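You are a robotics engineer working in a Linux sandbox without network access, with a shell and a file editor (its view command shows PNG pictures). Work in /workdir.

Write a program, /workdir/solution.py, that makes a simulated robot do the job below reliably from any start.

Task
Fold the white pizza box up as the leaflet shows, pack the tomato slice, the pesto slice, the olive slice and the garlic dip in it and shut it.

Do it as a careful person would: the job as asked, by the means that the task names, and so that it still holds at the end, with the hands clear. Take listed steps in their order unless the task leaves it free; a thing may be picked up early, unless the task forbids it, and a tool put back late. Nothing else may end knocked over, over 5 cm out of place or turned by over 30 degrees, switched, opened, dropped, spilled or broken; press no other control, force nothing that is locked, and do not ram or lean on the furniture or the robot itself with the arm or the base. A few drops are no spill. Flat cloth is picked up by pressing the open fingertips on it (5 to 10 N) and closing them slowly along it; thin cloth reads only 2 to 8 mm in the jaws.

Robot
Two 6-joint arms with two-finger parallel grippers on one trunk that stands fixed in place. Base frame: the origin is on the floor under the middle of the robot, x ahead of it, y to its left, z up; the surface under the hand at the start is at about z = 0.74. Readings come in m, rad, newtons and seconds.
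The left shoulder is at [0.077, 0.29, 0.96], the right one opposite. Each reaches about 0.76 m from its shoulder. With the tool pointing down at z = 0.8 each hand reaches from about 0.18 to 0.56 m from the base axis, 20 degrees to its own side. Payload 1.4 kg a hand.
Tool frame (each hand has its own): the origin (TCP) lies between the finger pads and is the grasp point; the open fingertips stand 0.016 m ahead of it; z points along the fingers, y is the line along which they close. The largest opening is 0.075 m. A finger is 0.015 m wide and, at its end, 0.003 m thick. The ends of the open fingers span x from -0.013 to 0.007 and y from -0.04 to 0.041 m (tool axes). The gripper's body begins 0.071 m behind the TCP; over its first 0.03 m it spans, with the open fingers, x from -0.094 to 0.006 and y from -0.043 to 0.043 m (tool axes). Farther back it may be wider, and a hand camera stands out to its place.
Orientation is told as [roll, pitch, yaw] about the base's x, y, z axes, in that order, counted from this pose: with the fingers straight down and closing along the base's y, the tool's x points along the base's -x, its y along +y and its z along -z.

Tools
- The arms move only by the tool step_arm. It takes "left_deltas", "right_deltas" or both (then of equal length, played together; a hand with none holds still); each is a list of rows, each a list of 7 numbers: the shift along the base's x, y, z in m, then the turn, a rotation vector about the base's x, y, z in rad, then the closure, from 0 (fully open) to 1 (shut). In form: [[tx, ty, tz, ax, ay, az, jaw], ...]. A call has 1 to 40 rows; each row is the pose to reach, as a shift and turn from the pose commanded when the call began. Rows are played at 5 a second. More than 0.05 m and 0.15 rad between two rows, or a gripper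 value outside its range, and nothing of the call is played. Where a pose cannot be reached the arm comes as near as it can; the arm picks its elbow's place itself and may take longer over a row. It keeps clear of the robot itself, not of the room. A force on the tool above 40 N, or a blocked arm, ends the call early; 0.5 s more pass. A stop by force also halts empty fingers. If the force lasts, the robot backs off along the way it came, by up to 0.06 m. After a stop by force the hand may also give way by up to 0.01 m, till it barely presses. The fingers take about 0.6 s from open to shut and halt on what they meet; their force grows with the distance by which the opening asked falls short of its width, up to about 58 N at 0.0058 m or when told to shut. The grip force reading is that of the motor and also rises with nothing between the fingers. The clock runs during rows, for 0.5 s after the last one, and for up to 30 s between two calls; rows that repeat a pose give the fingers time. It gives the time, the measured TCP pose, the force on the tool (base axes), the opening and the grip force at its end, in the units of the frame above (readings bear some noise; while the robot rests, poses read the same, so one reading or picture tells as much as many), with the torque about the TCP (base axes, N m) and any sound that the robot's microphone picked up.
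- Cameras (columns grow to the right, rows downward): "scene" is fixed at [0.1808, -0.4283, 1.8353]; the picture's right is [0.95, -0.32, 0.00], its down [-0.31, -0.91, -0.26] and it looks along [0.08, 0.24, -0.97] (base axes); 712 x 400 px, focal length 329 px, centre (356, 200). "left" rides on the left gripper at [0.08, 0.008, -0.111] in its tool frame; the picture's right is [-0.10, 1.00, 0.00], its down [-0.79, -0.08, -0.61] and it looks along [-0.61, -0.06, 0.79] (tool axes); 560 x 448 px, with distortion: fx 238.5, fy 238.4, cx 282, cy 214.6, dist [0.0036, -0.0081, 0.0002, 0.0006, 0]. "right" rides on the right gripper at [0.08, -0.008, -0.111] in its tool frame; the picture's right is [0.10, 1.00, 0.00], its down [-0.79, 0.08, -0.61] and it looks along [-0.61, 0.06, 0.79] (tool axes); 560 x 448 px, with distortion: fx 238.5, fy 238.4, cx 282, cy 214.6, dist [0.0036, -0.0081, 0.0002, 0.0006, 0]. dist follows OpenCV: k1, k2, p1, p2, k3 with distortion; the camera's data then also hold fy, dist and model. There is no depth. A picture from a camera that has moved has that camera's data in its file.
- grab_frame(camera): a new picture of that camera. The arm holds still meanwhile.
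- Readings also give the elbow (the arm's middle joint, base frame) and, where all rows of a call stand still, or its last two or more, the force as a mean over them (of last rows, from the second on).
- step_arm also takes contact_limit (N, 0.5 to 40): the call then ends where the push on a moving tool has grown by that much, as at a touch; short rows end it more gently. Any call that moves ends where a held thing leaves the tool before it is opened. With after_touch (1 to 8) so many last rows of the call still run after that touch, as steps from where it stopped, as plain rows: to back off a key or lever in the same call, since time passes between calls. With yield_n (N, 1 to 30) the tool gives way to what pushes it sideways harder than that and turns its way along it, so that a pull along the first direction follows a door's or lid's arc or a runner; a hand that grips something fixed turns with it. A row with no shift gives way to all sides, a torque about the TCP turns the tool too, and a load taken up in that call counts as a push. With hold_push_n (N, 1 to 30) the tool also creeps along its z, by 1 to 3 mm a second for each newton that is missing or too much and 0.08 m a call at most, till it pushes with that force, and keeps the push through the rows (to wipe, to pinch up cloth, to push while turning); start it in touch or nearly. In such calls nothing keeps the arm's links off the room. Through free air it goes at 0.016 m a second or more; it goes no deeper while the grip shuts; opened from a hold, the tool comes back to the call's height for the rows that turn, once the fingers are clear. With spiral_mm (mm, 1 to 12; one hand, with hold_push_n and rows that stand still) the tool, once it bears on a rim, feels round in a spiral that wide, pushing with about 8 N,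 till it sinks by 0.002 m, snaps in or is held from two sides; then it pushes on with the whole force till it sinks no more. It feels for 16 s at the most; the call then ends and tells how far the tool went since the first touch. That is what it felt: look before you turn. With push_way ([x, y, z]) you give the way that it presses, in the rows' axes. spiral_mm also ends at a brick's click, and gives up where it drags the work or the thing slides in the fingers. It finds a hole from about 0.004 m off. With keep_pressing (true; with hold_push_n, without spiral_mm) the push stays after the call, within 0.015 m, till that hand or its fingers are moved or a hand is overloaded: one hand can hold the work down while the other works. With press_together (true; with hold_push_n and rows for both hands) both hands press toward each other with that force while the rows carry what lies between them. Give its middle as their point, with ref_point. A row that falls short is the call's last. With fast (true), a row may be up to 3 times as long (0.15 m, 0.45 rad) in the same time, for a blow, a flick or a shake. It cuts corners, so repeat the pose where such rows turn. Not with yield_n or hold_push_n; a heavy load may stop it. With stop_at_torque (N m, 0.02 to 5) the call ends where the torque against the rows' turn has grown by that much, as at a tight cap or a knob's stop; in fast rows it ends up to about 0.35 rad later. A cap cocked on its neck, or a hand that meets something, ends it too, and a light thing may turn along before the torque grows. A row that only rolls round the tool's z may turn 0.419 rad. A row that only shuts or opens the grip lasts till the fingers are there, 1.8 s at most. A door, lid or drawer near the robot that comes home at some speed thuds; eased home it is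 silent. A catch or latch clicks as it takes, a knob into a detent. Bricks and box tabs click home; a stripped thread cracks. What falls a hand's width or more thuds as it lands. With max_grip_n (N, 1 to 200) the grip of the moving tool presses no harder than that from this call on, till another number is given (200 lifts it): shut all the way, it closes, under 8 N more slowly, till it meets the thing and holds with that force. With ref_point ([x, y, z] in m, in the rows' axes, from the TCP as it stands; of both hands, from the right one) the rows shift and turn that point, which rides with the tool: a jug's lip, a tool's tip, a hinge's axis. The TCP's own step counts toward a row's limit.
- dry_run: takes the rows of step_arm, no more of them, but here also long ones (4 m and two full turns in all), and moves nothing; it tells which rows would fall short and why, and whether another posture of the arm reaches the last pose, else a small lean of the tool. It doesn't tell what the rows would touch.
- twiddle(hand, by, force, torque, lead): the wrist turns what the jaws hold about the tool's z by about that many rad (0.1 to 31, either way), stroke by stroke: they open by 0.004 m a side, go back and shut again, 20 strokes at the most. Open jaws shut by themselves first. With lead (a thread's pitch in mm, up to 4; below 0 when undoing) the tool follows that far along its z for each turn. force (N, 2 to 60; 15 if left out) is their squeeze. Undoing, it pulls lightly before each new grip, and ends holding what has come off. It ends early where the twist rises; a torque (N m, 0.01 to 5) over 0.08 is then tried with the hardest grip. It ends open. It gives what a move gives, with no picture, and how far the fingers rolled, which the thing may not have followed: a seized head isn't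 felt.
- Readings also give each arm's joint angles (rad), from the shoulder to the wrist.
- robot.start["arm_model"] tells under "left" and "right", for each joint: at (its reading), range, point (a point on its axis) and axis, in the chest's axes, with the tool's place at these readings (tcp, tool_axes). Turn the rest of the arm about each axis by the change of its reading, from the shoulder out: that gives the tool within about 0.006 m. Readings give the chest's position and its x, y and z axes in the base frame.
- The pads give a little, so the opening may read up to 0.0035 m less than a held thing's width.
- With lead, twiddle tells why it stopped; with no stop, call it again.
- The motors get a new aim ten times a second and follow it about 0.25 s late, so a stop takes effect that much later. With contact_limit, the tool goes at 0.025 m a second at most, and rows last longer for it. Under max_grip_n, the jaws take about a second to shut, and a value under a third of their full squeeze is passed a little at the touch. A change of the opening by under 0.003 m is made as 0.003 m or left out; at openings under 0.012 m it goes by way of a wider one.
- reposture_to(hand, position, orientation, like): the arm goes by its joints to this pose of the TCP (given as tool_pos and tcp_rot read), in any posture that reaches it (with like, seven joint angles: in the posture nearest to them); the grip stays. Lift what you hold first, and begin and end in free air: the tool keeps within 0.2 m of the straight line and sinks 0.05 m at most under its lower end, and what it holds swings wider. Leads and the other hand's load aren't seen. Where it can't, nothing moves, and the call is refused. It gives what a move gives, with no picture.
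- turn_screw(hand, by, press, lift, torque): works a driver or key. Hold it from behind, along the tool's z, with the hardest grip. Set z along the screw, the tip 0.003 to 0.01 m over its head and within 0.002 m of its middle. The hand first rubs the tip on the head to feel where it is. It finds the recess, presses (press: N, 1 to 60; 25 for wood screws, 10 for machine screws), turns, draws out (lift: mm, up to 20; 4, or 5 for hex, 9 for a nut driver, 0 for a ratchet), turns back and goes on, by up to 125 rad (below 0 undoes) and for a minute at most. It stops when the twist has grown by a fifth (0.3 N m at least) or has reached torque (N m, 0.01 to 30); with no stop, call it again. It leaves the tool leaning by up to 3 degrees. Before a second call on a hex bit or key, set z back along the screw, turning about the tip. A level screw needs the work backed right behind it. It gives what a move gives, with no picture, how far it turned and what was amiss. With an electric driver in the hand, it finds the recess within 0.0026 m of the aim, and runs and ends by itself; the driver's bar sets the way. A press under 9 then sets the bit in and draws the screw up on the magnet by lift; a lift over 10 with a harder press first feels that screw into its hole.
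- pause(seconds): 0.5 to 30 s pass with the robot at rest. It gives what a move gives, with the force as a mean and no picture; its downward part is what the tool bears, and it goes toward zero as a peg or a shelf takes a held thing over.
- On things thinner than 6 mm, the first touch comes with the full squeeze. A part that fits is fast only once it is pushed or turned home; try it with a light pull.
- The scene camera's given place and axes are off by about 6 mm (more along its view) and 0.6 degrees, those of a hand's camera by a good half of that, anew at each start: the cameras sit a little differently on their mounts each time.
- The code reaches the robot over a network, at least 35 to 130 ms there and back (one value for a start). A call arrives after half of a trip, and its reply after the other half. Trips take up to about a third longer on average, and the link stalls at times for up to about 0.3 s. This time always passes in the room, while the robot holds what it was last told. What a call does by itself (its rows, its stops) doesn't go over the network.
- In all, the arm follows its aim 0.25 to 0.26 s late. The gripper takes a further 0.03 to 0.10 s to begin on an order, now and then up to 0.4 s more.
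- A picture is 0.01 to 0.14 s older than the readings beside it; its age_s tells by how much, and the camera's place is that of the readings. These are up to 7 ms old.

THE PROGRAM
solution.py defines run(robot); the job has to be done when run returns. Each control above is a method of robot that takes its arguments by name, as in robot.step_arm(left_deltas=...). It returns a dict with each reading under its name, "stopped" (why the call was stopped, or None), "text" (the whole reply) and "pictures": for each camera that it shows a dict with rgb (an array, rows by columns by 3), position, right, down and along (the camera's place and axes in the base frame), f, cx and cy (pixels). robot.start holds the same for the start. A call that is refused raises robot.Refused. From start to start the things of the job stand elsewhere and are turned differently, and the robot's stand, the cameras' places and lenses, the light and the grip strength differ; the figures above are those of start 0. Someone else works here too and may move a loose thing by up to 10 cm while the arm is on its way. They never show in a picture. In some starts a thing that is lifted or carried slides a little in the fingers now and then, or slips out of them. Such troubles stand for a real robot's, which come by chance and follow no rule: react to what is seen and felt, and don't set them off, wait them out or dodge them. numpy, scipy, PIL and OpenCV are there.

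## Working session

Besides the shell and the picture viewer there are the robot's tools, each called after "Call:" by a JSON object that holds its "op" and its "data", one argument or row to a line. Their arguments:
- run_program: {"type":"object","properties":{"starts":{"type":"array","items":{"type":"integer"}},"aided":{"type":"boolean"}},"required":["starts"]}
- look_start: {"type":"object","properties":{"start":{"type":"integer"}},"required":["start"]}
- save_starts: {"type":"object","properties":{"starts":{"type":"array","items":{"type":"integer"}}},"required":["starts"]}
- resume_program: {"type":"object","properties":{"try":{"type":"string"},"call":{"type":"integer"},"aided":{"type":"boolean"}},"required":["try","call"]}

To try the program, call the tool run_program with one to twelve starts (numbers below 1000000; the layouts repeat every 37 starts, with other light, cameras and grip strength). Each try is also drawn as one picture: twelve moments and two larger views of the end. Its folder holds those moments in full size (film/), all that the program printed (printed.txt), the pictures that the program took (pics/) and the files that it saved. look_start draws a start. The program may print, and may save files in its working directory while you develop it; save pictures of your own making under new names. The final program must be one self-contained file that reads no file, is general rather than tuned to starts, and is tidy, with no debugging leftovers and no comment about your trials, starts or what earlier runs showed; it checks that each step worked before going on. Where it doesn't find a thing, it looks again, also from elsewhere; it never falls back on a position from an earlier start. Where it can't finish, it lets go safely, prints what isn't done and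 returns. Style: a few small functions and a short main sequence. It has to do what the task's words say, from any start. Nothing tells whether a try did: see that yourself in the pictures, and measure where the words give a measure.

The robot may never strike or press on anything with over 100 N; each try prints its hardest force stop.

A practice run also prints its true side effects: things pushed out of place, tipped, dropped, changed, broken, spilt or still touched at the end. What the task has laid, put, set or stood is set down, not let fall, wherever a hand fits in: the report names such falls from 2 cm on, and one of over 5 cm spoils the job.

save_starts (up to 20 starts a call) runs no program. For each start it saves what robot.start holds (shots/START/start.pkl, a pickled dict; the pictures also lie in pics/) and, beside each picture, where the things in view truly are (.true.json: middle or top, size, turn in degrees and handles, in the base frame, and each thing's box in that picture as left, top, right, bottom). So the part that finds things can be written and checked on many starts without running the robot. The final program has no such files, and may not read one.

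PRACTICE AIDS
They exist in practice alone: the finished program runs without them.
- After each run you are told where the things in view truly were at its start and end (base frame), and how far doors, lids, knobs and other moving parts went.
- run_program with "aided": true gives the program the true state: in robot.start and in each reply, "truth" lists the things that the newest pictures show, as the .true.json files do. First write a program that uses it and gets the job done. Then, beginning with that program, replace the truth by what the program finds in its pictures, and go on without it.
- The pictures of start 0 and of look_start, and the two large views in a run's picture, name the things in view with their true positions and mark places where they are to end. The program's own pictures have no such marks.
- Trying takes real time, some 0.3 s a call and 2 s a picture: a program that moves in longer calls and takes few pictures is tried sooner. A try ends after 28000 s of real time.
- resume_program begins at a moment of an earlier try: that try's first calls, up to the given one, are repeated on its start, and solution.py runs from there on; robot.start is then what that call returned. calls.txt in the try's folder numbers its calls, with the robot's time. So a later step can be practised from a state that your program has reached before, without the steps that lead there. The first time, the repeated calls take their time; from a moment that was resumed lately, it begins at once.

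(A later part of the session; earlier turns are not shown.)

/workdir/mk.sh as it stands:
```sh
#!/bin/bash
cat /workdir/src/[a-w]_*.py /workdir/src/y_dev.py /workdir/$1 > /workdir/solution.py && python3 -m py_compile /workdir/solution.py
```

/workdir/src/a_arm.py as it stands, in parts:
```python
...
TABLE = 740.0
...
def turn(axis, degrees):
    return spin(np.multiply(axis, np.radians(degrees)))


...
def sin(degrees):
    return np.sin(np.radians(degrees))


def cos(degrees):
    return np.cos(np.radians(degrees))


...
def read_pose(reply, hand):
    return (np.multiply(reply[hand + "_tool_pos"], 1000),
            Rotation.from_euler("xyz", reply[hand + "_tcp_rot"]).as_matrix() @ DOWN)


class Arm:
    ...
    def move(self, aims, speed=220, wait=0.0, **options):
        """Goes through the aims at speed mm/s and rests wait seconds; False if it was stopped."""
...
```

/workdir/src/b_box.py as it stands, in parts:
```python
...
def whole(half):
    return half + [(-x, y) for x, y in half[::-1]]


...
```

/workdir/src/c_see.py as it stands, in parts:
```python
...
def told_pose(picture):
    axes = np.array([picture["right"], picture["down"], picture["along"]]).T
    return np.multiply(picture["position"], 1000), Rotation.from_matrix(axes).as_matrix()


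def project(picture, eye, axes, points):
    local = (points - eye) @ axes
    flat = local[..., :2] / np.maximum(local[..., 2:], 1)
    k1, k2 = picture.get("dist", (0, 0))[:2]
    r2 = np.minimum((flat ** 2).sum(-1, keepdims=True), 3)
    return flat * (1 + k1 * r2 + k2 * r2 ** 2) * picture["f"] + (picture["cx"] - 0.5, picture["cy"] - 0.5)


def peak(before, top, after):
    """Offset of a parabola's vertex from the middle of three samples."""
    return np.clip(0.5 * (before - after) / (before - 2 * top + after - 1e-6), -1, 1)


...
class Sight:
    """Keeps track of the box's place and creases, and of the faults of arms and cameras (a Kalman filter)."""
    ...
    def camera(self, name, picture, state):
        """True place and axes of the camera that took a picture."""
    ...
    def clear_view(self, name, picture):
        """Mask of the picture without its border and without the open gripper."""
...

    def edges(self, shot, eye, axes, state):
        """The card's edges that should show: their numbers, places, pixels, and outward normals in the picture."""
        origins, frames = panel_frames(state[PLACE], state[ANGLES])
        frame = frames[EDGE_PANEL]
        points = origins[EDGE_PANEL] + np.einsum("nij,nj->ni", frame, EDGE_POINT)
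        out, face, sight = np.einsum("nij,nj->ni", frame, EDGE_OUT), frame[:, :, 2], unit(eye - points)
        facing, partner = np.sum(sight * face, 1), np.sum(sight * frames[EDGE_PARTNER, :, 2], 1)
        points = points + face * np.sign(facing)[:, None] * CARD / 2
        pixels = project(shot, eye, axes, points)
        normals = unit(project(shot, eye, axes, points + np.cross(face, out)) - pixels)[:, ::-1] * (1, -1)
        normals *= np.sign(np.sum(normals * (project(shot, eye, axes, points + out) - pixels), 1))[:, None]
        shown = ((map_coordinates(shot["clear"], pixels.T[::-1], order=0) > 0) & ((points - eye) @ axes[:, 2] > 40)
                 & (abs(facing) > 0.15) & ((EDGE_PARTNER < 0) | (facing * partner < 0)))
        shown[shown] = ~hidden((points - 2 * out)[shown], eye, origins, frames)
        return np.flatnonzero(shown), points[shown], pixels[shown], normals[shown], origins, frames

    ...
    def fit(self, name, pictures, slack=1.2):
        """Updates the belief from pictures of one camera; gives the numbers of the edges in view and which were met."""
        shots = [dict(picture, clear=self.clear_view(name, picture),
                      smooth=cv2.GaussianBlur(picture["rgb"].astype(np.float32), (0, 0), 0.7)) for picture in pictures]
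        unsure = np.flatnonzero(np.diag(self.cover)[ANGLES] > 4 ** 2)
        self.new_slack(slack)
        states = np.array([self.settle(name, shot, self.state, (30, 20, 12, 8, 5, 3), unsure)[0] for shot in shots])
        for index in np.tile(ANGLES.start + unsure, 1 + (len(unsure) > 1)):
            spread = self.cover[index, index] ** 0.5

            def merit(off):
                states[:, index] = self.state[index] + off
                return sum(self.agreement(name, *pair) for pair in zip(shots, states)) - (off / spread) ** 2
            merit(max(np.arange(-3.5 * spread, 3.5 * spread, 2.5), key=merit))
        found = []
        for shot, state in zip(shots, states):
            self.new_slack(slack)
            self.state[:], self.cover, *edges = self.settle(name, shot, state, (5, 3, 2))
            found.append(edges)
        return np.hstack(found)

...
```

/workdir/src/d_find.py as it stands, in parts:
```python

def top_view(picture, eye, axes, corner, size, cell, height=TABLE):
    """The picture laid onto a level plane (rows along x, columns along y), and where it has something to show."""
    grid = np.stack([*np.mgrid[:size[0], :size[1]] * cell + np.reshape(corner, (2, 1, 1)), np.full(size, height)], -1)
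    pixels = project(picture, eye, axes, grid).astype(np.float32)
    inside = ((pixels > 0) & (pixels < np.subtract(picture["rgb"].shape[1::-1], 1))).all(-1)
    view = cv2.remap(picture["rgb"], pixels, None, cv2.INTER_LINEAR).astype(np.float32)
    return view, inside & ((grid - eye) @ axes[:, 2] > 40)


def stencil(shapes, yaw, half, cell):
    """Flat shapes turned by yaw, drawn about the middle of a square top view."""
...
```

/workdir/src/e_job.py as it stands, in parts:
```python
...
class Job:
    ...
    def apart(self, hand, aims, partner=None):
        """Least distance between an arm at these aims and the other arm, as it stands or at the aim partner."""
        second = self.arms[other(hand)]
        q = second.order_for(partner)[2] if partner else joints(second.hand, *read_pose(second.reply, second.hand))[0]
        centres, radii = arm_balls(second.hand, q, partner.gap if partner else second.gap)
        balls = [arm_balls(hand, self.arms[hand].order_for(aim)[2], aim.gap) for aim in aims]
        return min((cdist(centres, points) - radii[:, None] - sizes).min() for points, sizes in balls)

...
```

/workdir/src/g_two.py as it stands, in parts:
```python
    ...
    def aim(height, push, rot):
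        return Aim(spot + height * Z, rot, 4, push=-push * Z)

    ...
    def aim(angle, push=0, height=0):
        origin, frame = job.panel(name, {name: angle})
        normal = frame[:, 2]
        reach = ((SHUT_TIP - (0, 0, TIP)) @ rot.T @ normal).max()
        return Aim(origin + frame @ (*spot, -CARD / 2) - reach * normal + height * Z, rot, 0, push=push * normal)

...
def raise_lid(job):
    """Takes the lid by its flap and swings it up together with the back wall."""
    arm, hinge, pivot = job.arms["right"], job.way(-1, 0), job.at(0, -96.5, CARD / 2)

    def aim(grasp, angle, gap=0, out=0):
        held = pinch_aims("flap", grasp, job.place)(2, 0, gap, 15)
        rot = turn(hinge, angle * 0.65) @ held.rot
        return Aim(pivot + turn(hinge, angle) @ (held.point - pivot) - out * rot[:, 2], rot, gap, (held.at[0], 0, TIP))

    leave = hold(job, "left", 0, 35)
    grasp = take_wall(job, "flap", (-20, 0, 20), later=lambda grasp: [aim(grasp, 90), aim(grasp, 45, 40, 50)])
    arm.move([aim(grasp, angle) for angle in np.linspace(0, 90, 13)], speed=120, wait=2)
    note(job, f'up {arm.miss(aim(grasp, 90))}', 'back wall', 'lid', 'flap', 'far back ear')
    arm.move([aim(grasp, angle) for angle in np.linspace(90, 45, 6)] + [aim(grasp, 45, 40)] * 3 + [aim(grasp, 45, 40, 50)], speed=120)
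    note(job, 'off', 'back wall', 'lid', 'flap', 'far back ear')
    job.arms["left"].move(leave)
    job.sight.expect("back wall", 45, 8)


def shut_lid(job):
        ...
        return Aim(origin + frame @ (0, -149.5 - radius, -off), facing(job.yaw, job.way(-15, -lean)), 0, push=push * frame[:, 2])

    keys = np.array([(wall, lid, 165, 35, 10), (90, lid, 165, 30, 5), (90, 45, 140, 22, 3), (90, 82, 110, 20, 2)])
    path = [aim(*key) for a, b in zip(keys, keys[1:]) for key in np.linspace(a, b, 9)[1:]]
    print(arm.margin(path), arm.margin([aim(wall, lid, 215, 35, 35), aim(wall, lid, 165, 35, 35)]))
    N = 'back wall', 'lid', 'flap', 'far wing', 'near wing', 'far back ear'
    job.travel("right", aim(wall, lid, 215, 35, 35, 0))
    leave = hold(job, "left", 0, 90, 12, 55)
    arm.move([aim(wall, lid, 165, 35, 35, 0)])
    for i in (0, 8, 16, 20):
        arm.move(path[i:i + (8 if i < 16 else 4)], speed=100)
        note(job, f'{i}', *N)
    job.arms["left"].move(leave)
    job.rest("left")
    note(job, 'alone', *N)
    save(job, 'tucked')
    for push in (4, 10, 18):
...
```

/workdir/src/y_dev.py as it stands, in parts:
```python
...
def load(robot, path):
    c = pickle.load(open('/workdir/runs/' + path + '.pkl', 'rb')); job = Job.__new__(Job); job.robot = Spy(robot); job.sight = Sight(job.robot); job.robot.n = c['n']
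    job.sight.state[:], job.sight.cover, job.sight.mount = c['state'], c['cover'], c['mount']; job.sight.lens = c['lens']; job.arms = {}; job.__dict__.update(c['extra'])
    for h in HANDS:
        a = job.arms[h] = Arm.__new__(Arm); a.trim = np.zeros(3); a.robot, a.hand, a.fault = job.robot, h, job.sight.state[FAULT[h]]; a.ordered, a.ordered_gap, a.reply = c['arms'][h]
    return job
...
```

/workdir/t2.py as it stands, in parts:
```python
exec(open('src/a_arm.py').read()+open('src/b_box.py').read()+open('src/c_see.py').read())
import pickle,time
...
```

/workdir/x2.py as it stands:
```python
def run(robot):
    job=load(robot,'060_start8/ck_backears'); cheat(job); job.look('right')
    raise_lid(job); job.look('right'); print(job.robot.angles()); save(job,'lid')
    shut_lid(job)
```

```bash
cd /workdir; python3 - <<'E'
p='src/g_two.py'; s=open(p).read()
s=s.replace("rot = turn(hinge, angle * 0.65) @ held.rot","rot = turn(hinge, min(angle * 0.8, 42)) @ held.rot")
s=s.replace("np.linspace(0, 90, 13)], speed=120, wait=2)","np.linspace(0, 88, 13)], speed=120, wait=1)")
s=s.replace("np.linspace(90, 45, 6)]","np.linspace(88, 45, 6)]")
s=s.replace('''    arm.move([aim(wall, lid, 165, 35, 35, 0)])''','''    print('apart', job.apart('right', path))
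    arm.move([aim(wall, lid, 165, 35, 35, 0)])''')
open(p,'w').write(s)
E
./mk.sh x2.py
```

```text
(no output)
```

Call:
{"op": "resume_program", "data": {
  "try": "060_start8",
  "call": 321,
  "aided": true
}}

```text
start 8: the program ran to its end; ended at 949 s after 28 calls; force stops 0; side effects: none; picture: runs/062_start8/film.png
truly, at the start (base frame, m): white pizza box middle [0.399, -0.154, 0.741], turned -171.0 degrees; tomato slice middle [0.366, 0.359, 0.749], turned 42.0 degrees; white pizza box inside top [0.399, -0.156, 0.743], turned -171.0 degrees; pesto slice middle [0.314, 0.171, 0.749], turned 22.0 degrees; olive slice middle [0.558, 0.223, 0.749], turned 63.0 degrees; garlic dip middle [0.426, 0.245, 0.751], turned -50.0 degrees; white pizza box right front ear middle [0.263, -0.052, 0.741], turned to -0.0 degrees (shut 90.0, open 0.0); white pizza box front wall middle [0.38, -0.032, 0.741], turned to -0.0 degrees (shut 90.0, open 0.0); white pizza box wall top middle [0.375, -0.003, 0.741], turned to -0.0 degrees (shut 90.0, open 0.0); white pizza box right side middle [0.282, -0.173, 0.741], turned to 0.0 degrees (shut 90.0, open 0.0); white pizza box inner wall middle [0.371, 0.026, 0.741], turned to -0.0 degrees (shut 90.0, open 0.0); white pizza box left front ear middle [0.497, -0.015, 0.741], turned to -0.0 degrees (shut 90.0, open 0.0); white pizza box left side middle [0.516, -0.136, 0.741], turned to 0.0 degrees (shut 90.0, open 0.0); white pizza box right back ear middle [0.302, -0.294, 0.741], turned to 0.0 degrees (shut 90.0, open 0.0); white pizza box back wall middle [0.418, -0.276, 0.741], turned to -0.0 degrees (shut 90.0, open 0.0); white pizza box left back ear middle [0.535, -0.257, 0.741], turned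 to 0.0 degrees (shut 90.0, open 0.0)
truly, at the end (base frame, m): white pizza box middle [0.375, -0.098, 0.741], turned -180.0 degrees; tomato slice middle [0.366, 0.359, 0.749], turned 42.0 degrees; white pizza box inside top [0.375, -0.1, 0.743], turned -180.0 degrees; pesto slice middle [0.314, 0.171, 0.749], turned 22.0 degrees; olive slice middle [0.558, 0.223, 0.749], turned 63.0 degrees; garlic dip middle [0.426, 0.245, 0.751], turned -50.0 degrees; white pizza box lid middle [0.375, -0.103, 0.792], turned to 91.6 degrees (shut 90.0, open 0.0); white pizza box wall top middle [0.374, -0.005, 0.795], turned to 87.3 degrees (shut 90.0, open 0.0); white pizza box lid flap middle [0.374, -0.012, 0.767], turned to 88.7 degrees (shut 90.0, open 0.0); white pizza box inner wall middle [0.374, -0.009, 0.769], turned to 91.9 degrees (shut 90.0, open 0.0); white pizza box front wall middle [0.374, -0.001, 0.768], turned to 89.5 degrees (shut 90.0, open 0.0); white pizza box right lid wing middle [0.287, -0.101, 0.771], turned to 88.0 degrees (shut 90.0, open 0.0); white pizza box left lid wing middle [0.462, -0.1, 0.771], turned to 88.0 degrees (shut 90.0, open 0.0); white pizza box right side middle [0.283, -0.099, 0.768], turned to 89.5 degrees (shut 90.0, open 0.0); white pizza box left side middle [0.466, -0.098, 0.768], turned to 89.5 degrees (shut 90.0, open 0.0); white pizza box right front ear middle [0.312, -0.005, 0.768], turned to 89.6 degrees (shut 90.0, open 0.0)
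truly, parts that move: white pizza box right front ear turns from 90 (shut) to 0 (open) degrees: -0 at the start, -0 to 89.6 on the way, 89.6 at the end; white pizza box front wall turns from 90 (shut) to 0 (open) degrees: -0 at the start, -0 to 89.5 on the way, 89.5 at the end; white pizza box wall top turns from 90 (shut) to 0 (open) degrees: -0 at the start, -0 to 87.5 on the way, 87.3 at the end; white pizza box right side turns from 90 (shut) to 0 (open) degrees: 0 at the start, 0 to 89.6 on the way, 89.5 at the end; white pizza box inner wall turns from 90 (shut) to 0 (open) degrees: -0 at the start, -0 to 91.9 on the way, 91.9 at the end; white pizza box left front ear turns from 90 (shut) to 0 (open) degrees: -0 at the start, -0 to 89.6 on the way, 89.6 at the end; white pizza box left side turns from 90 (shut) to 0 (open) degrees: 0 at the start, 0 to 89.5 on the way, 89.5 at the end; white pizza box right back ear turns from 90 (shut) to 0 (open) degrees: 0 at the start, 0 to 87.4 on the way, 87.4 at the end
hold level 0.6 | gap 3/0 F0,1,22 box376,-105,0 
0 -1 30 0.23 34.83 take | 89.5 gap 2/53 F-1,1,0 box376,-105,0 
up [ -1.7 -17.4   8.6] | 76.4 13.3 46.2 nan gap 2/53 F-2,-3,3 box376,-106,0 
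off | 21.3 nan 80.2 87.7 gap 40/0 F0,0,-1 box376,-106,0 
{'front wall': 90, 'wall top': 87, 'inner wall': 92, 'flap': 80, 'far side': 89, 'far back ear': 88, 'near side': 90, 'near wing': 88, 'near front ear': 90, 'near back ear': 87}
CHECKPOINT lid call 331
0.4197299445372189 0.3723153972954869
hold level 1.7 | gap 4/0 F1,0,14 box376,-106,0 
apart 52.96566340611543
0 | 81.5 8.1 80.2 87.2 87.5 nan gap 0/39 F0,-1,0 box376,-106,0 1
8 | 90.5 43.6 80.2 87.2 87.5 nan gap 0/39 F0,0,1 box376,-106,0 
16 | 90.4 62.3 83.1 87.4 87.7 nan gap 0/39 F1,0,2 box376,-106,0 
20 | 89.9 81.2 95.4 87.8 87.9 nan gap 0/39 F0,1,2 box376,-106,0 
alone | 89.8 81.6 95.1 87.8 87.9 nan gap 0/39 F0,1,2 box376,-106,0 
CHECKPOINT tucked call 343
push 4 | 90.4 91.6 88.7 88.0 88.1 nan gap 0/40 F-1,-1,2 box375,-98,0 
push 10 | 90.4 91.6 88.6 88.0 88.1 nan gap 0/39 F1,0,6 box375,-98,0 
push 18 | 90.4 91.7 88.6 88.0 88.1 nan gap 0/39 F-1,-2,15 box375,-98,0 
off | 90.2 91.6 88.7 88.0 88.0 nan gap 0/39 F0,0,0 box375,-98,0
```

View /workdir/runs/062_start8/film.png

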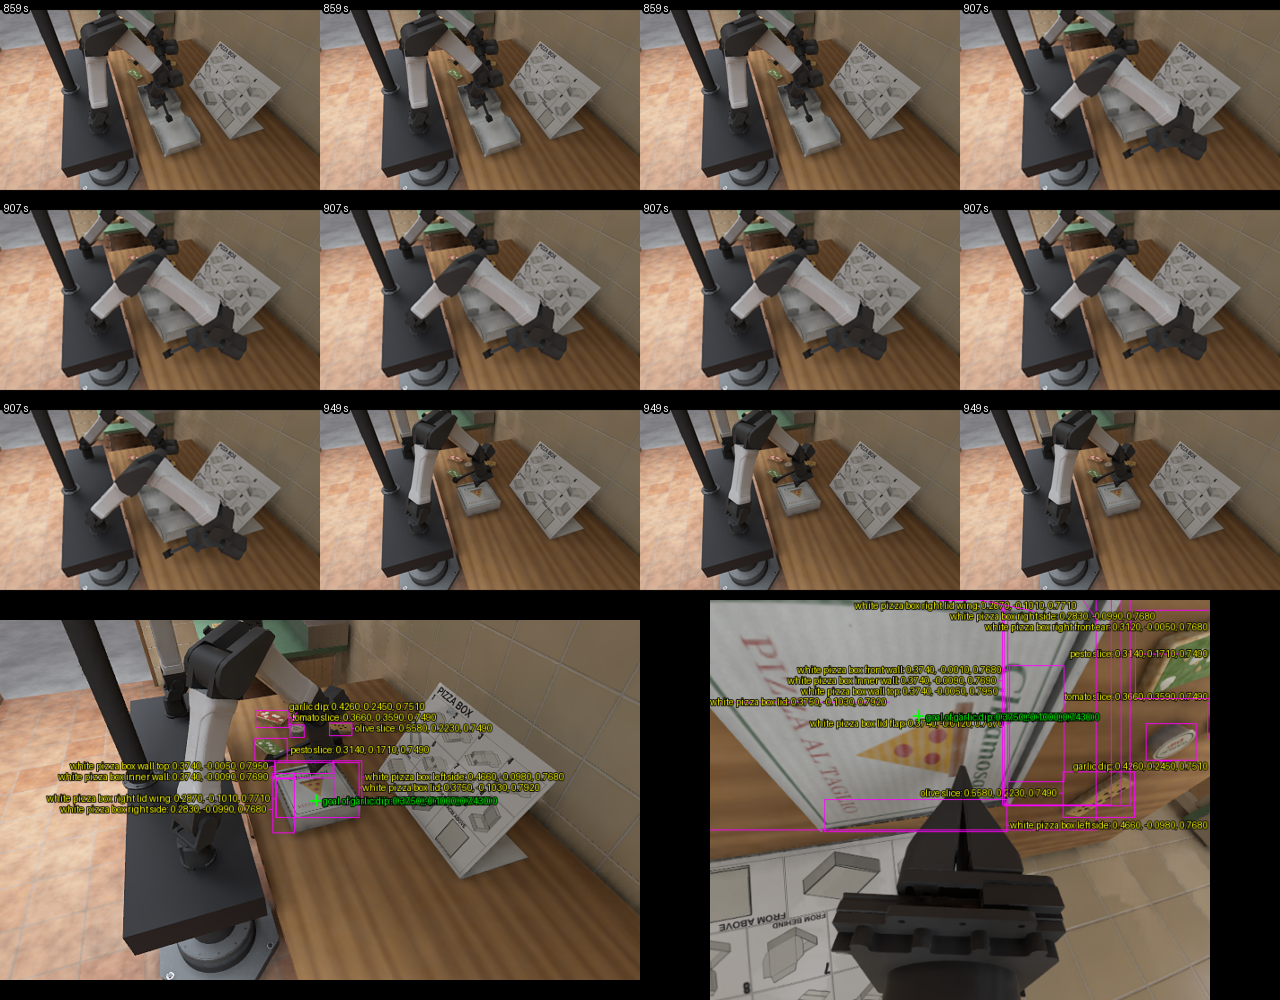

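```bash
cd /workdir
python3 - <<'E'
import json,numpy as np,glob
for s in range(20):
    T={}
    for f in glob.glob(f'shots/{s}/pics/*.true.json'):
        for t in json.load(open(f))['things']: T[t['name']]=t
    if s==0: print(T['tomato slice'],T['garlic dip'])
    b=T['white pizza box']; print(s,'box %d,%d,%d'%(b['centre'][0]*1e3,b['centre'][1]*1e3,b['yaw']%360-180),*[f"{n[:3]} {T[n]['centre'][0]*1e3:.0f},{T[n]['centre'][1]*1e3:.0f},{T[n]['yaw']:.0f}" if n in T else n[:3]+' ?' for n in ('tomato slice','pesto slice','olive slice','garlic dip')],sep=' | ')
E
```

```text
{'name': 'tomato slice', 'centre': [0.229, 0.033, 0.749], 'size': [0.05, 0.115, 0.018], 'yaw': -2.0, 'tilt': 0, 'foot_top_z': [0.74, 0.758], 'box': [137, 19, 244, 79]} {'name': 'garlic dip', 'centre': [0.345, 0.232, 0.751], 'size': [0.051, 0.051, 0.022], 'yaw': -24.0, 'tilt': 0, 'foot_top_z': [0.74, 0.762], 'box': [337, 110, 375, 147]}
0 | box 356,-254,-25 | tom 229,33,-2 | pes 220,250,89 | oli 483,71,-144 | gar 345,232,-24
1 | box 375,-70,-14 | tom 257,181,94 | pes 425,394,-91 | oli 442,195,54 | gar 540,325,80
2 | box 484,-202,10 | tom 285,128,-71 | pes 270,331,-4 | oli 465,114,-107 | gar 409,288,-3
3 | box 371,-167,-7 | tom 384,117,44 | pes 499,233,179 | oli 355,332,-27 | gar 623,240,-133
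4 | box 393,-185,31 | tom 492,42,-101 | pes 406,303,-42 | oli 609,149,-101 | gar 360,176,168
5 | box 479,-48,-8 | tom 455,277,131 | pes 382,406,118 | oli 624,310,163 | gar 567,190,-88
6 | box 388,-128,26 | tom 269,141,-174 | pes 260,364,-144 | oli 568,151,-164 | gar 410,230,164
7 | box 476,-342,-6 | tom 375,3,-10 | pes 335,165,8 | oli 501,-19,-14 | gar 255,-34,45
8 | box 399,-154,9 | tom 366,359,42 | pes 314,171,22 | oli 558,223,63 | gar 426,245,-50
9 | box 445,-194,-24 | tom 347,36,90 | pes 417,245,101 | oli 659,149,-147 | gar 519,81,-103
10 | box 449,-251,-11 | tom 435,62,157 | pes 339,167,177 | oli 532,210,94 | gar 247,-73,-59
11 | box 489,-209,2 | tom 404,312,76 | pes 407,156,-32 | oli 286,-90,-174 | gar 585,104,-164
12 | box 491,-165,-7 | tom 349,110,122 | pes 313,307,21 | oli 508,210,3 | gar 507,345,65
13 | box 474,-77,-21 | tom 337,147,-81 | pes 378,300,-5 | oli 679,194,92 | gar 564,331,96
14 | box 434,-385,-5 | tom 358,60,-32 | pes 589,-84,-131 | oli 629,153,-18 | gar 379,-59,125
15 | box 393,-274,18 | tom 282,219,-92 | pes 266,38,-163 | oli 470,21,-68 | gar 397,125,91
16 | box 389,-138,-8 | tom 422,136,82 | pes 345,231,108 | oli 561,91,76 | gar 665,252,-143
17 | box 411,-225,25 | tom 248,57,-168 | pes 299,264,119 | oli 444,127,-87 | gar 362,39,-154
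18 | box 377,-317,19 | tom 291,60,-95 | pes 245,135,-89 | oli 355,252,-110 | gar 491,-5,-28
19 | box 459,-80,-24 | tom 550,249,10 | pes 442,277,25 | oli 696,218,-58 | gar 402,161,90
```

```bash
cd /workdir; cat > t11.py <<'E'
from t7 import *
import json
tiles=[]
for s in range(20):
    st=pickle.load(open(f'shots/{s}/start.pkl','rb')); p=st['pictures']['scene']
    v,ins=top_view(p,*told_pose(p),(120,-250),(330,380),2,TABLE+15)
    tiles.append(np.uint8(v[::-1,::-1]))
im=np.vstack([np.hstack(tiles[i:i+4]) for i in range(0,12,4)])
cv2.imwrite('v/a.png',im[...,::-1])
E
python3 t11.py
```

```text
(no output)
```

View /workdir/v/a.png

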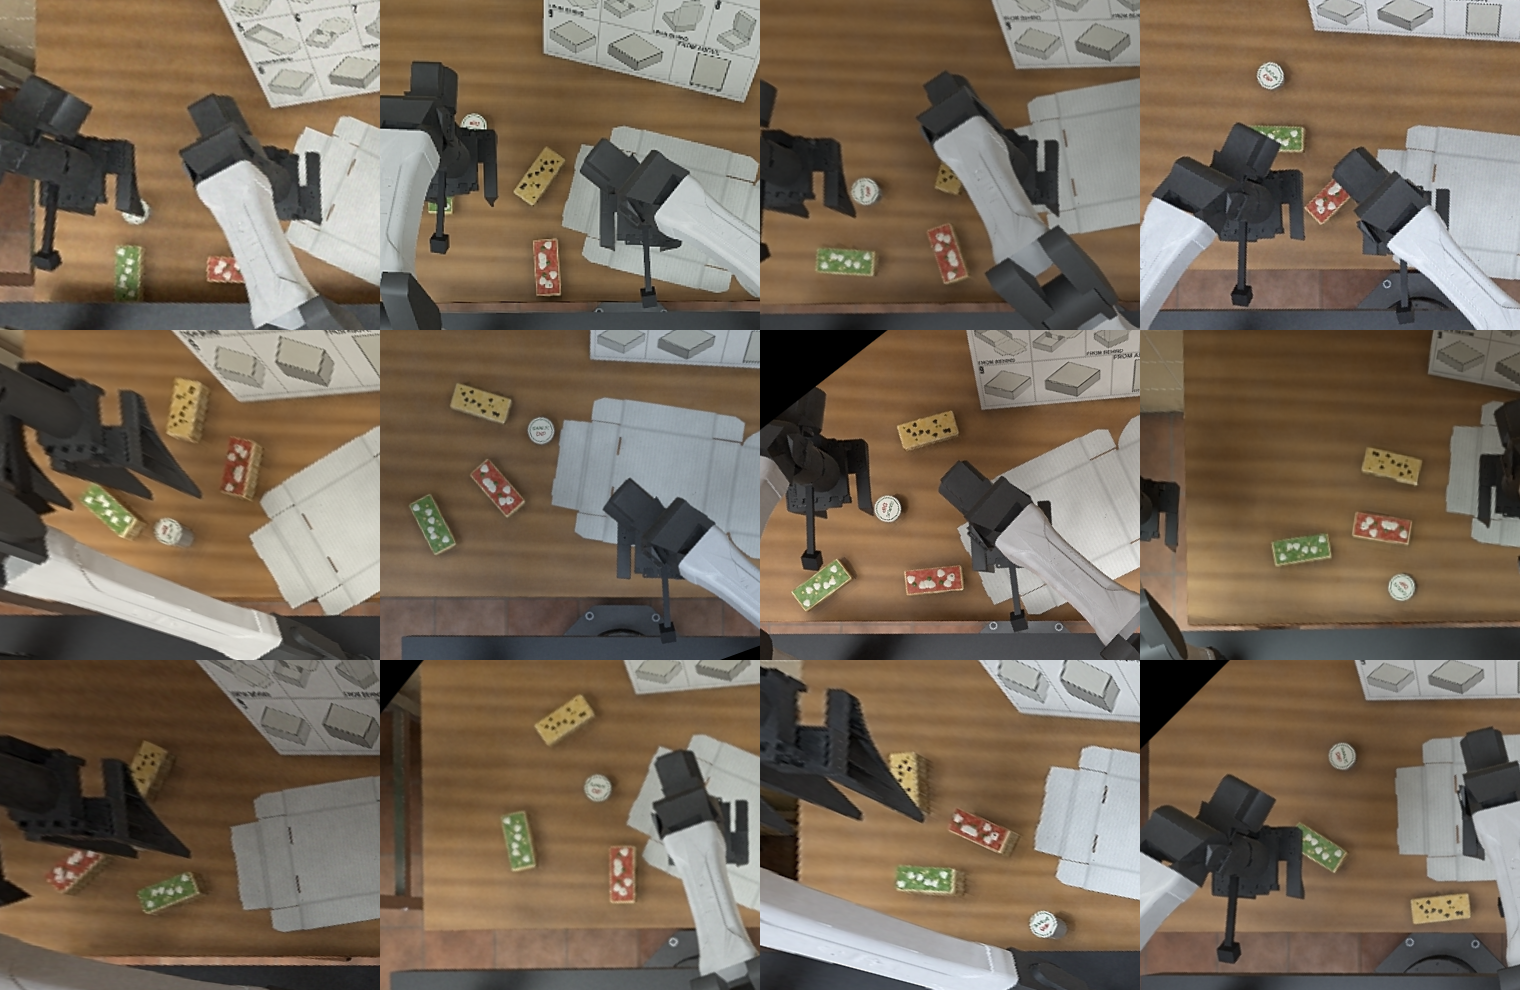

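```bash
cd /workdir; cat > t11.py <<'E'
from t7 import *
tiles=[]
for s in (3,5,9,10,16,18):
    st=pickle.load(open(f'shots/{s}/start.pkl','rb')); p=st['pictures']['left']
    tiles.append(p['rgb'][:330,30:530])
im=np.vstack([np.hstack(tiles[i:i+3]) for i in (0,3)])
cv2.imwrite('v/a.png',im[...,::-1])
E
python3 t11.py
```

```text
(no output)
```

View /workdir/v/a.png

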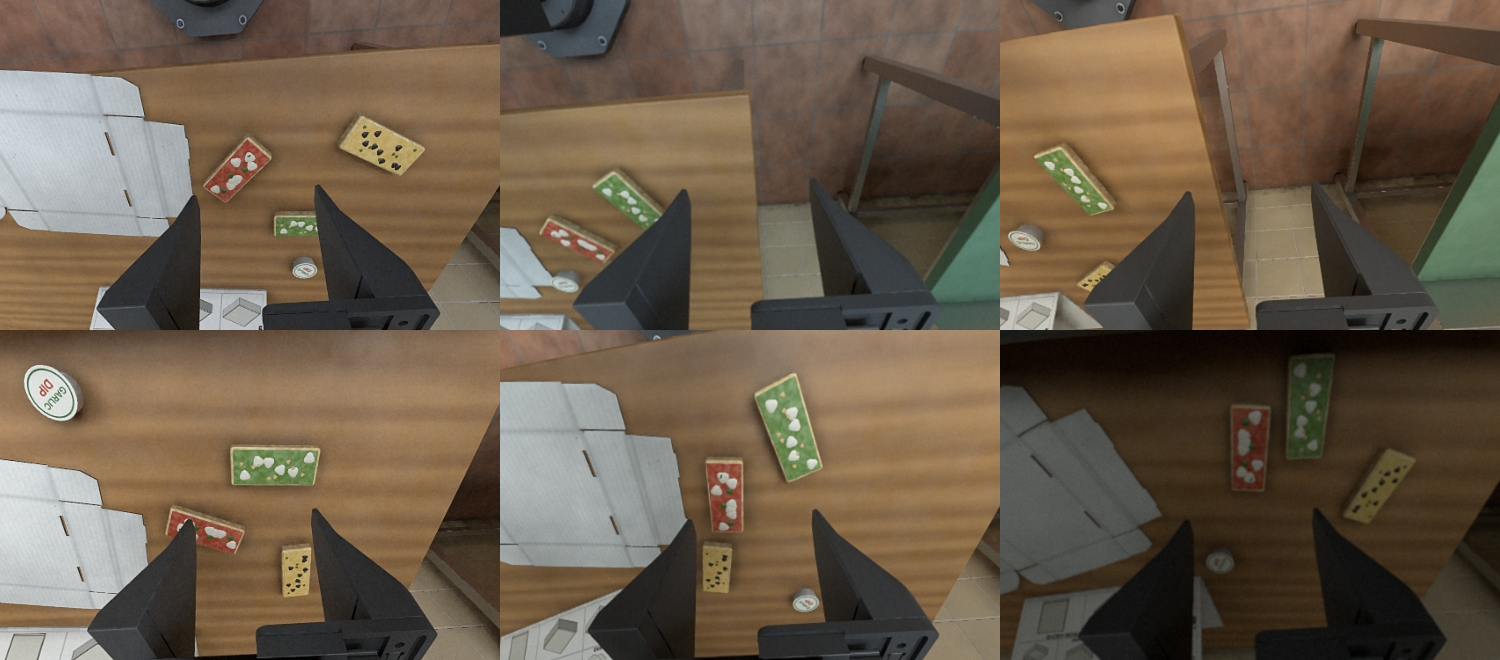

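```bash
cd /workdir; cat > t11.py <<'E'
from t7 import *
import json
import matplotlib; matplotlib.use('Agg')
E
python3 t11.py 2>&1 | tail -1; cat > t11.py <<'E'
from t7 import *
import json
np.set_printoptions(precision=2,suppress=True,linewidth=170)
tiles=[]
for s in (3,10,16,18):
    st=pickle.load(open(f'shots/{s}/start.pkl','rb')); p=st['pictures']['left']
    L=np.log(cv2.GaussianBlur(p['rgb'][:330,30:400].astype(np.float32),(0,0),0.8)+4)
    u,v=L[...,0]-L[...,1],L[...,1]-L[...,2]
    wood=(u>0.2)&(v>0.4); print(s,np.median(u[wood]),np.median(v[wood]),np.percentile(u[wood],[5,95]),np.percentile(v[wood],[5,95]))
    tiles.append(np.vstack([np.clip((u+0.4)*180,0,255),np.clip((v+0.2)*200,0,255)]))
cv2.imwrite('v/a.png',cv2.applyColorMap(np.uint8(np.hstack(tiles)),cv2.COLORMAP_TURBO))
for s in range(20):
  st=pickle.load(open(f'shots/{s}/start.pkl','rb'))
  for cam in ('left','right'):
    p=st['pictures'][cam]; L=np.log(p['rgb'].astype(np.float32)+4); u,v=L[...,0]-L[...,1],L[...,1]-L[...,2]
    wood=(u>0.2)&(u<0.6)&(v>0.4); row='%2d %5s wood %.2f %.2f'%(s,cam,np.median(u[wood]),np.median(v[wood]))
    for t in json.load(open(f'shots/{s}/pics/000_{cam}.true.json'))['things']:
        if t['name'].endswith('slice') and t['box'][3]<200:
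            l,tp,r,b=t['box']; cx,cy=(l+r)//2,(tp+b)//2; U,V=u[cy-10:cy+10,cx-10:cx+10].ravel(),v[cy-10:cy+10,cx-10:cx+10].ravel()
            k=np.hypot(U,V)>0.4
            if k.sum()>20: row+=' | %s %.2f %.2f'%(t['name'][:3],np.median(U[k]),np.median(V[k]))
    if '|' in row: print(row)
E
python3 t11.py
```

```text
ModuleNotFoundError: No module named 'matplotlib'
3 0.26431274 0.40712166 [0.25 0.29] [0.4  0.43]
10 0.27329588 0.41605854 [0.25 0.3 ] [0.4  0.46]
16 0.2604928 0.4141612 [0.24 0.28] [0.4  0.45]
18 0.2935934 0.49776268 [0.25 0.56] [0.41 0.69]
 0  left wood 0.28 0.43 | tom 0.54 0.18 | pes -0.18 0.38
 0 right wood 0.27 0.43 | tom 0.55 0.20 | pes 0.25 0.39
 1  left wood 0.27 0.42 | tom 0.57 0.17 | pes -0.18 0.51
 1 right wood 0.28 0.43 | tom 0.58 0.24
 2  left wood 0.28 0.43 | tom 0.63 0.22 | pes -0.20 0.42
 2 right wood 0.27 0.43 | tom 0.54 0.28
 3  left wood 0.26 0.41 | oli 0.13 0.46
 4  left wood 0.29 0.43 | pes -0.16 0.54Traceback (most recent call last):
  File "/workdir/t11.py", line 18, in <module>
    if t['name'].endswith('slice') and t['box'][3]<200:
                                       ~^^^^^^^
KeyError: 'box'
```

View /workdir/v/a.png

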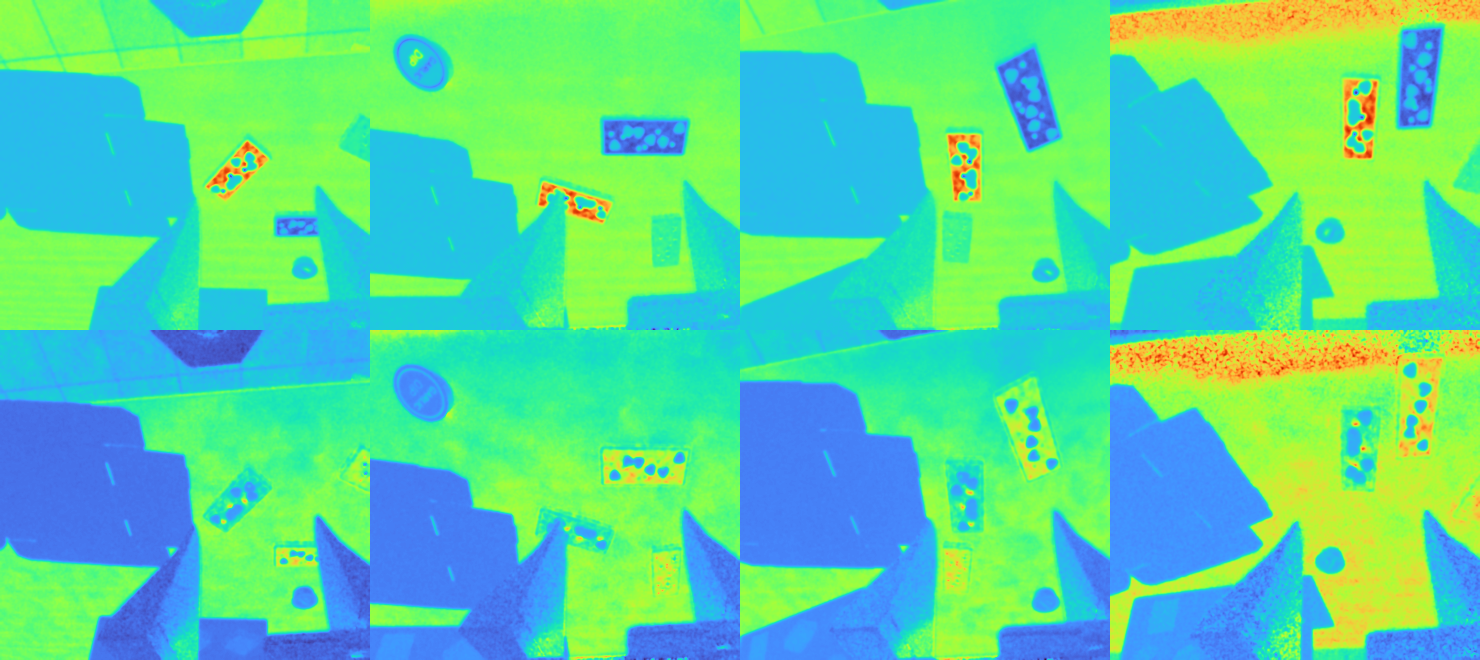

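```bash
cd /workdir; python3 - <<'E'
s=open('src/d_find.py').read()
s=s.replace('''def top_view(picture, eye, axes, corner, size, cell, height=TABLE):
    """The picture laid onto a level plane (rows along x, columns along y), and where it has something to show."""
    grid = np.stack([*np.mgrid[:size[0], :size[1]] * cell + np.reshape(corner, (2, 1, 1)), np.full(size, height)], -1)
    pixels = project(picture, eye, axes, grid).astype(np.float32)
    inside = ((pixels > 0) & (pixels < np.subtract(picture["rgb"].shape[1::-1], 1))).all(-1)
    view = cv2.remap(picture["rgb"], pixels, None, cv2.INTER_LINEAR).astype(np.float32)
    return view, inside & ((grid - eye) @ axes[:, 2] > 40)
''','''def top_view(shot, eye, axes, corner, size, cell, height=TABLE):
    """A picture laid onto a level plane (rows along x, columns along y), and where it has something to show."""
    grid = np.stack([*np.mgrid[:size[0], :size[1]] * cell + np.reshape(corner, (2, 1, 1)), np.full(size, height)], -1)
    pixels = project(shot, eye, axes, grid).astype(np.float32)
    shown = (cv2.remap(shot["clear"], pixels, None, cv2.INTER_NEAREST) > 0) & ((grid - eye) @ axes[:, 2] > 40)
    return cv2.remap(shot["smooth"], pixels, None, cv2.INTER_LINEAR), shown
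''')
s+='''

DIP = "garlic dip"
SLICES = {"tomato slice": (17, 60), "pesto slice": (-95, -38), "olive slice": (-36, -10)}     # hues, from the wood's
FOODS = [*SLICES, DIP]


def outline(name, grown=0):
    """Corners of a piece of food; a slice lies along its own y axis."""
    if name == DIP:
        return (25.5 + grown) * np.c_[cos(np.arange(0, 360, 15)), sin(np.arange(0, 360, 15))]
    return np.array(whole([(25 + grown, 57.5 + grown), (25 + grown, -57.5 - grown)]))


def colours(rgb):
    """Hue (0 is yellow, 90 red) and saturation."""
    red, green, blue = np.moveaxis(np.log(rgb + 4), -1, 0)
    return np.degrees(np.arctan2(red - green, green - blue)), np.hypot(red - green, green - blue)


def ramp(values, middle, width):
    return np.clip((values - middle) / width + 0.5, 0, 1)


def best_match(look, template, cell, yaws):
    """Score, place in the top view and yaw at which template(yaw) fits best."""
    found = []
    for yaw in yaws:
        score = cv2.filter2D(look.astype(np.float32), -1, template(yaw), borderType=cv2.BORDER_CONSTANT)
        i, j = np.add(np.unravel_index(score[1:-1, 1:-1].argmax(), np.subtract(score.shape, 2)), 1)
        found.append((score[i, j], (i + peak(*score[i - 1:i + 2, j])) * cell, (j + peak(*score[i, j - 1:j + 2])) * cell, yaw))
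    return max(found)


def band(name, yaw, cell, inner, outer):
    """Weights that average over a band along a food's outline."""
    inside, outside = (stencil([outline(name, grown)], yaw, int(76 / cell), cell) for grown in (inner, outer))
    weights = cv2.GaussianBlur(outside - inside, (0, 0), 1.5 / cell)
    return weights / weights.sum()


def find_food(name, shot, eye, axes, middle, reach, level=0):
    """How well (up to about 1) a piece of food is matched within reach of middle, and its place (x, y, yaw)."""
    cell, corner = 1.5 if reach < 150 else 3, np.subtract(middle[:2], reach + 70)
    size = (int(2 * (reach + 70) / cell),) * 2
    height = {DIP: 22, "olive slice": 10}.get(name, 18)      # the olive slice's sides look like its top
    view, shown = top_view(shot, eye, axes, corner, size, cell, TABLE + level + height)
    hue, rich = colours(view)
    if name == DIP:
        light = view.sum(2)
        white = (1 - ramp(rich, 0.2, 0.1)) * ramp(light, 0.4 * np.percentile(shot["smooth"].sum(2), 97), 30)
        dark = np.clip(1 - light / (cv2.morphologyEx(light, cv2.MORPH_CLOSE, np.ones((5, 5))) + 10), 0, 0.25) * 4
        disc = band(name, 0, cell, -25, -1) - band(name, 0, cell, 3, 12)
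        ring = 1.5 * (band(name, 0, cell, -5, -3) - band(name, 0, cell, -9, 3))
        look = sum(cv2.filter2D(np.float32(part * shown), -1, weights) for part, weights in ((white, disc), (dark * white, ring)))
        score, x, y, yaw = best_match(look, lambda yaw: np.ones((1, 1)), cell, [0])
    else:
        hues, richness = colours(shot["smooth"][::4, ::4])
        hue -= np.median(np.r_[hues[(richness > 0.3) & (abs(hues - 35) < 11)], 35])
        look = ramp(hue, SLICES[name][0], 8) * (1 - ramp(hue, SLICES[name][1], 8)) * ramp(rich, 0.25, 0.12) * shown
        rim = 0 if name == "olive slice" else -2.5

        def template(yaw):
            return band(name, yaw, cell, rim - 12, rim) - band(name, yaw, cell, rim + 1, rim + 9)
        yaw = best_match(look, template, cell, range(0, 180, 6))[3]
        score, x, y, yaw = best_match(look, template, cell, yaw + np.arange(-4, 5))
    return score, np.array([corner[0] + x, corner[1] + y, yaw])
'''
open('src/d_find.py','w').write(s)
s=open('src/c_see.py').read()
s=s.replace('''        shots = [dict(picture, clear=self.clear_view(name, picture),
                      smooth=cv2.GaussianBlur(picture["rgb"].astype(np.float32), (0, 0), 0.7)) for picture in pictures]
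''','''        shots = [self.prepare(name, picture) for picture in pictures]
''')
s=s.replace('''    def edges(self, shot, eye, axes, state):''','''    def prepare(self, name, picture):
        return dict(picture, clear=self.clear_view(name, picture),
                    smooth=cv2.GaussianBlur(picture["rgb"].astype(np.float32), (0, 0), 0.7))

    def edges(self, shot, eye, axes, state):''')
open('src/c_see.py','w').write(s)
E
cat > t11.py <<'E'
from t7 import *
import json,time
np.set_printoptions(precision=2,suppress=True,linewidth=170)
t0=time.time()
for s in range(20):
  st=pickle.load(open(f'shots/{s}/start.pkl','rb')); S=Sight(None); T={}
  for f in glob.glob(f'shots/{s}/pics/*.true.json'):
        for t in json.load(open(f))['things']: T[t['name']]=t
  row='%2d'%s
  for cam in ('scene','left','right'):
    p=st['pictures'][cam]; eye,axes=told_pose(p)
    if cam!='scene':
        pos,rot=read_pose(st,cam); S.mount[cam]=rot.T@(eye-pos),rot.T@axes
    shot=S.prepare(cam,p); eye,axes=S.camera(cam,p,S.state); row+=' |'
    for n in FOODS:
        sc,pl=find_food(n,shot,eye,axes,(450,160),270)
        e=np.hypot(*(pl[:2]-np.array(T[n]['centre'][:2])*1e3)); dy=(pl[2]-T[n]['yaw']+90)%180-90
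        row+=' %.2f%s'%(sc,'/%-2d'%e if e<45 else ' X ')
  print(row)
print(time.time()-t0)
E
python3 t11.py
```

```text
 0 | 0.43/11 0.49/10 0.41 X  0.57 X  | 0.71/11 0.42/9  0.80/19 1.01/7  | 0.72/8  0.03 X  0.34/22 0.84/14
 1 | 0.71/13 0.14/13 0.72/14 0.65 X  | 0.48/2  0.56/3  0.60/2  0.89/3  | 0.71/14 0.50/32 0.44 X  0.62 X 
 2 | 0.68/16 0.66/16 0.34 X  0.95/16 | 0.69/5  0.76/8  0.34/9  0.98/9  | 0.78/19 0.04 X  0.52/32 0.86/43
 3 | 0.51 X  0.50/7  0.23 X  0.98/5  | 0.76/10 0.48/12 0.82/26 0.80/12 | 0.62/7  0.56/13 0.82/19 0.73 X 
 4 | 0.58/14 0.47/22 0.46/19 0.81/19 | 0.72/10 0.67/7  0.79/14 0.99/7  | 0.28/7  0.64/24 0.21 X  0.96/17
 5 | 0.71/8  0.72/9  0.82/11 0.96/9  | 0.74/23 0.66/16 0.14 X  0.54 X  | 0.72/9  0.69/13 0.13 X  0.50 X 
 6 | 0.70/22 0.75/23 0.72/26 1.00/23 | 0.42/19 0.25/14 0.41/20 1.22/11 | 0.78/6  0.16/30 0.14 X  1.00/12
 7 | 0.69/21 0.65/19 0.68/25 1.00/20 | 0.64/42 0.77/24 0.56 X  0.49 X  | 0.75/22 0.32/30 0.67/23 1.22/24
 8 | 0.60/2  0.56/0  0.36 X  0.54 X  | 0.77/9  0.27/14 0.45/25 0.84/7  | 0.20 X  0.72/9  0.37/20 0.96/20
 9 | 0.66/13 0.56/12 0.74/8  1.00/10 | 0.20 X  0.62/6  0.31 X  0.83/21 | 0.66/16 0.42/34 0.26 X  0.93/27
10 | 0.77/8  0.73/8  0.48/17 0.80/8  | 0.56/28 0.76/20 0.75/42 1.38/18 | 0.69/4  0.69/8  0.77/4  1.20/8 
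11 | 0.47 X  0.60/2  0.80/4  0.99/2  | 0.76/19 0.83/15 0.83/13 0.80/28 | 0.00 X  0.30/44 0.72/24 0.69 X 
12 | 0.72/8  0.61/8  0.76/10 0.99/9  | 0.41 X  0.75/37 0.58 X  0.63 X  | 0.73/20 0.34/28 0.71/35 0.86/36
13 | 0.70/13 0.39/15 0.63/17 1.00/13 | 0.72/7  0.68/12 0.63/14 0.62/26 | 0.79/35 0.73 X  0.19 X  0.71 X 
14 | 0.67/2  0.53/4  0.73/3  0.94/3  | 0.44 X  0.33/16 0.43/34 0.59 X  | 0.69/14 0.01 X  0.55/37 0.96/14
15 | 0.70/4  0.69/3  0.78/3  1.01/3  | 0.65/24 0.03 X  0.69/26 0.83/26 | 0.01 X  0.77/6  0.79/19 0.85/14
16 | 0.58/16 0.58/19 0.70/14 0.86/17 | 0.70/6  0.75/2  0.79/12 0.78/11 | 0.44 X  0.67/17 0.51/21 0.64 X 
17 | 0.67/0  0.64/0  0.35 X  0.81/1  | 0.72/4  0.76/9  0.69/17 1.03/7  | 0.60/11 0.40/30 0.56/20 0.52 X 
18 | 0.70/7  0.71/7  0.28/5  1.01/7  | 0.71/6  0.73/4  0.82/9  0.97/16 | 0.62/28 0.03 X  0.04 X  0.97/24
19 | 0.71/12 0.68/10 0.76/14 0.59 X  | 0.74/13 0.69/8  0.47/25 0.90/2  | 0.50/27 0.60/21 0.32 X  0.97/20
14.47266149520874
```

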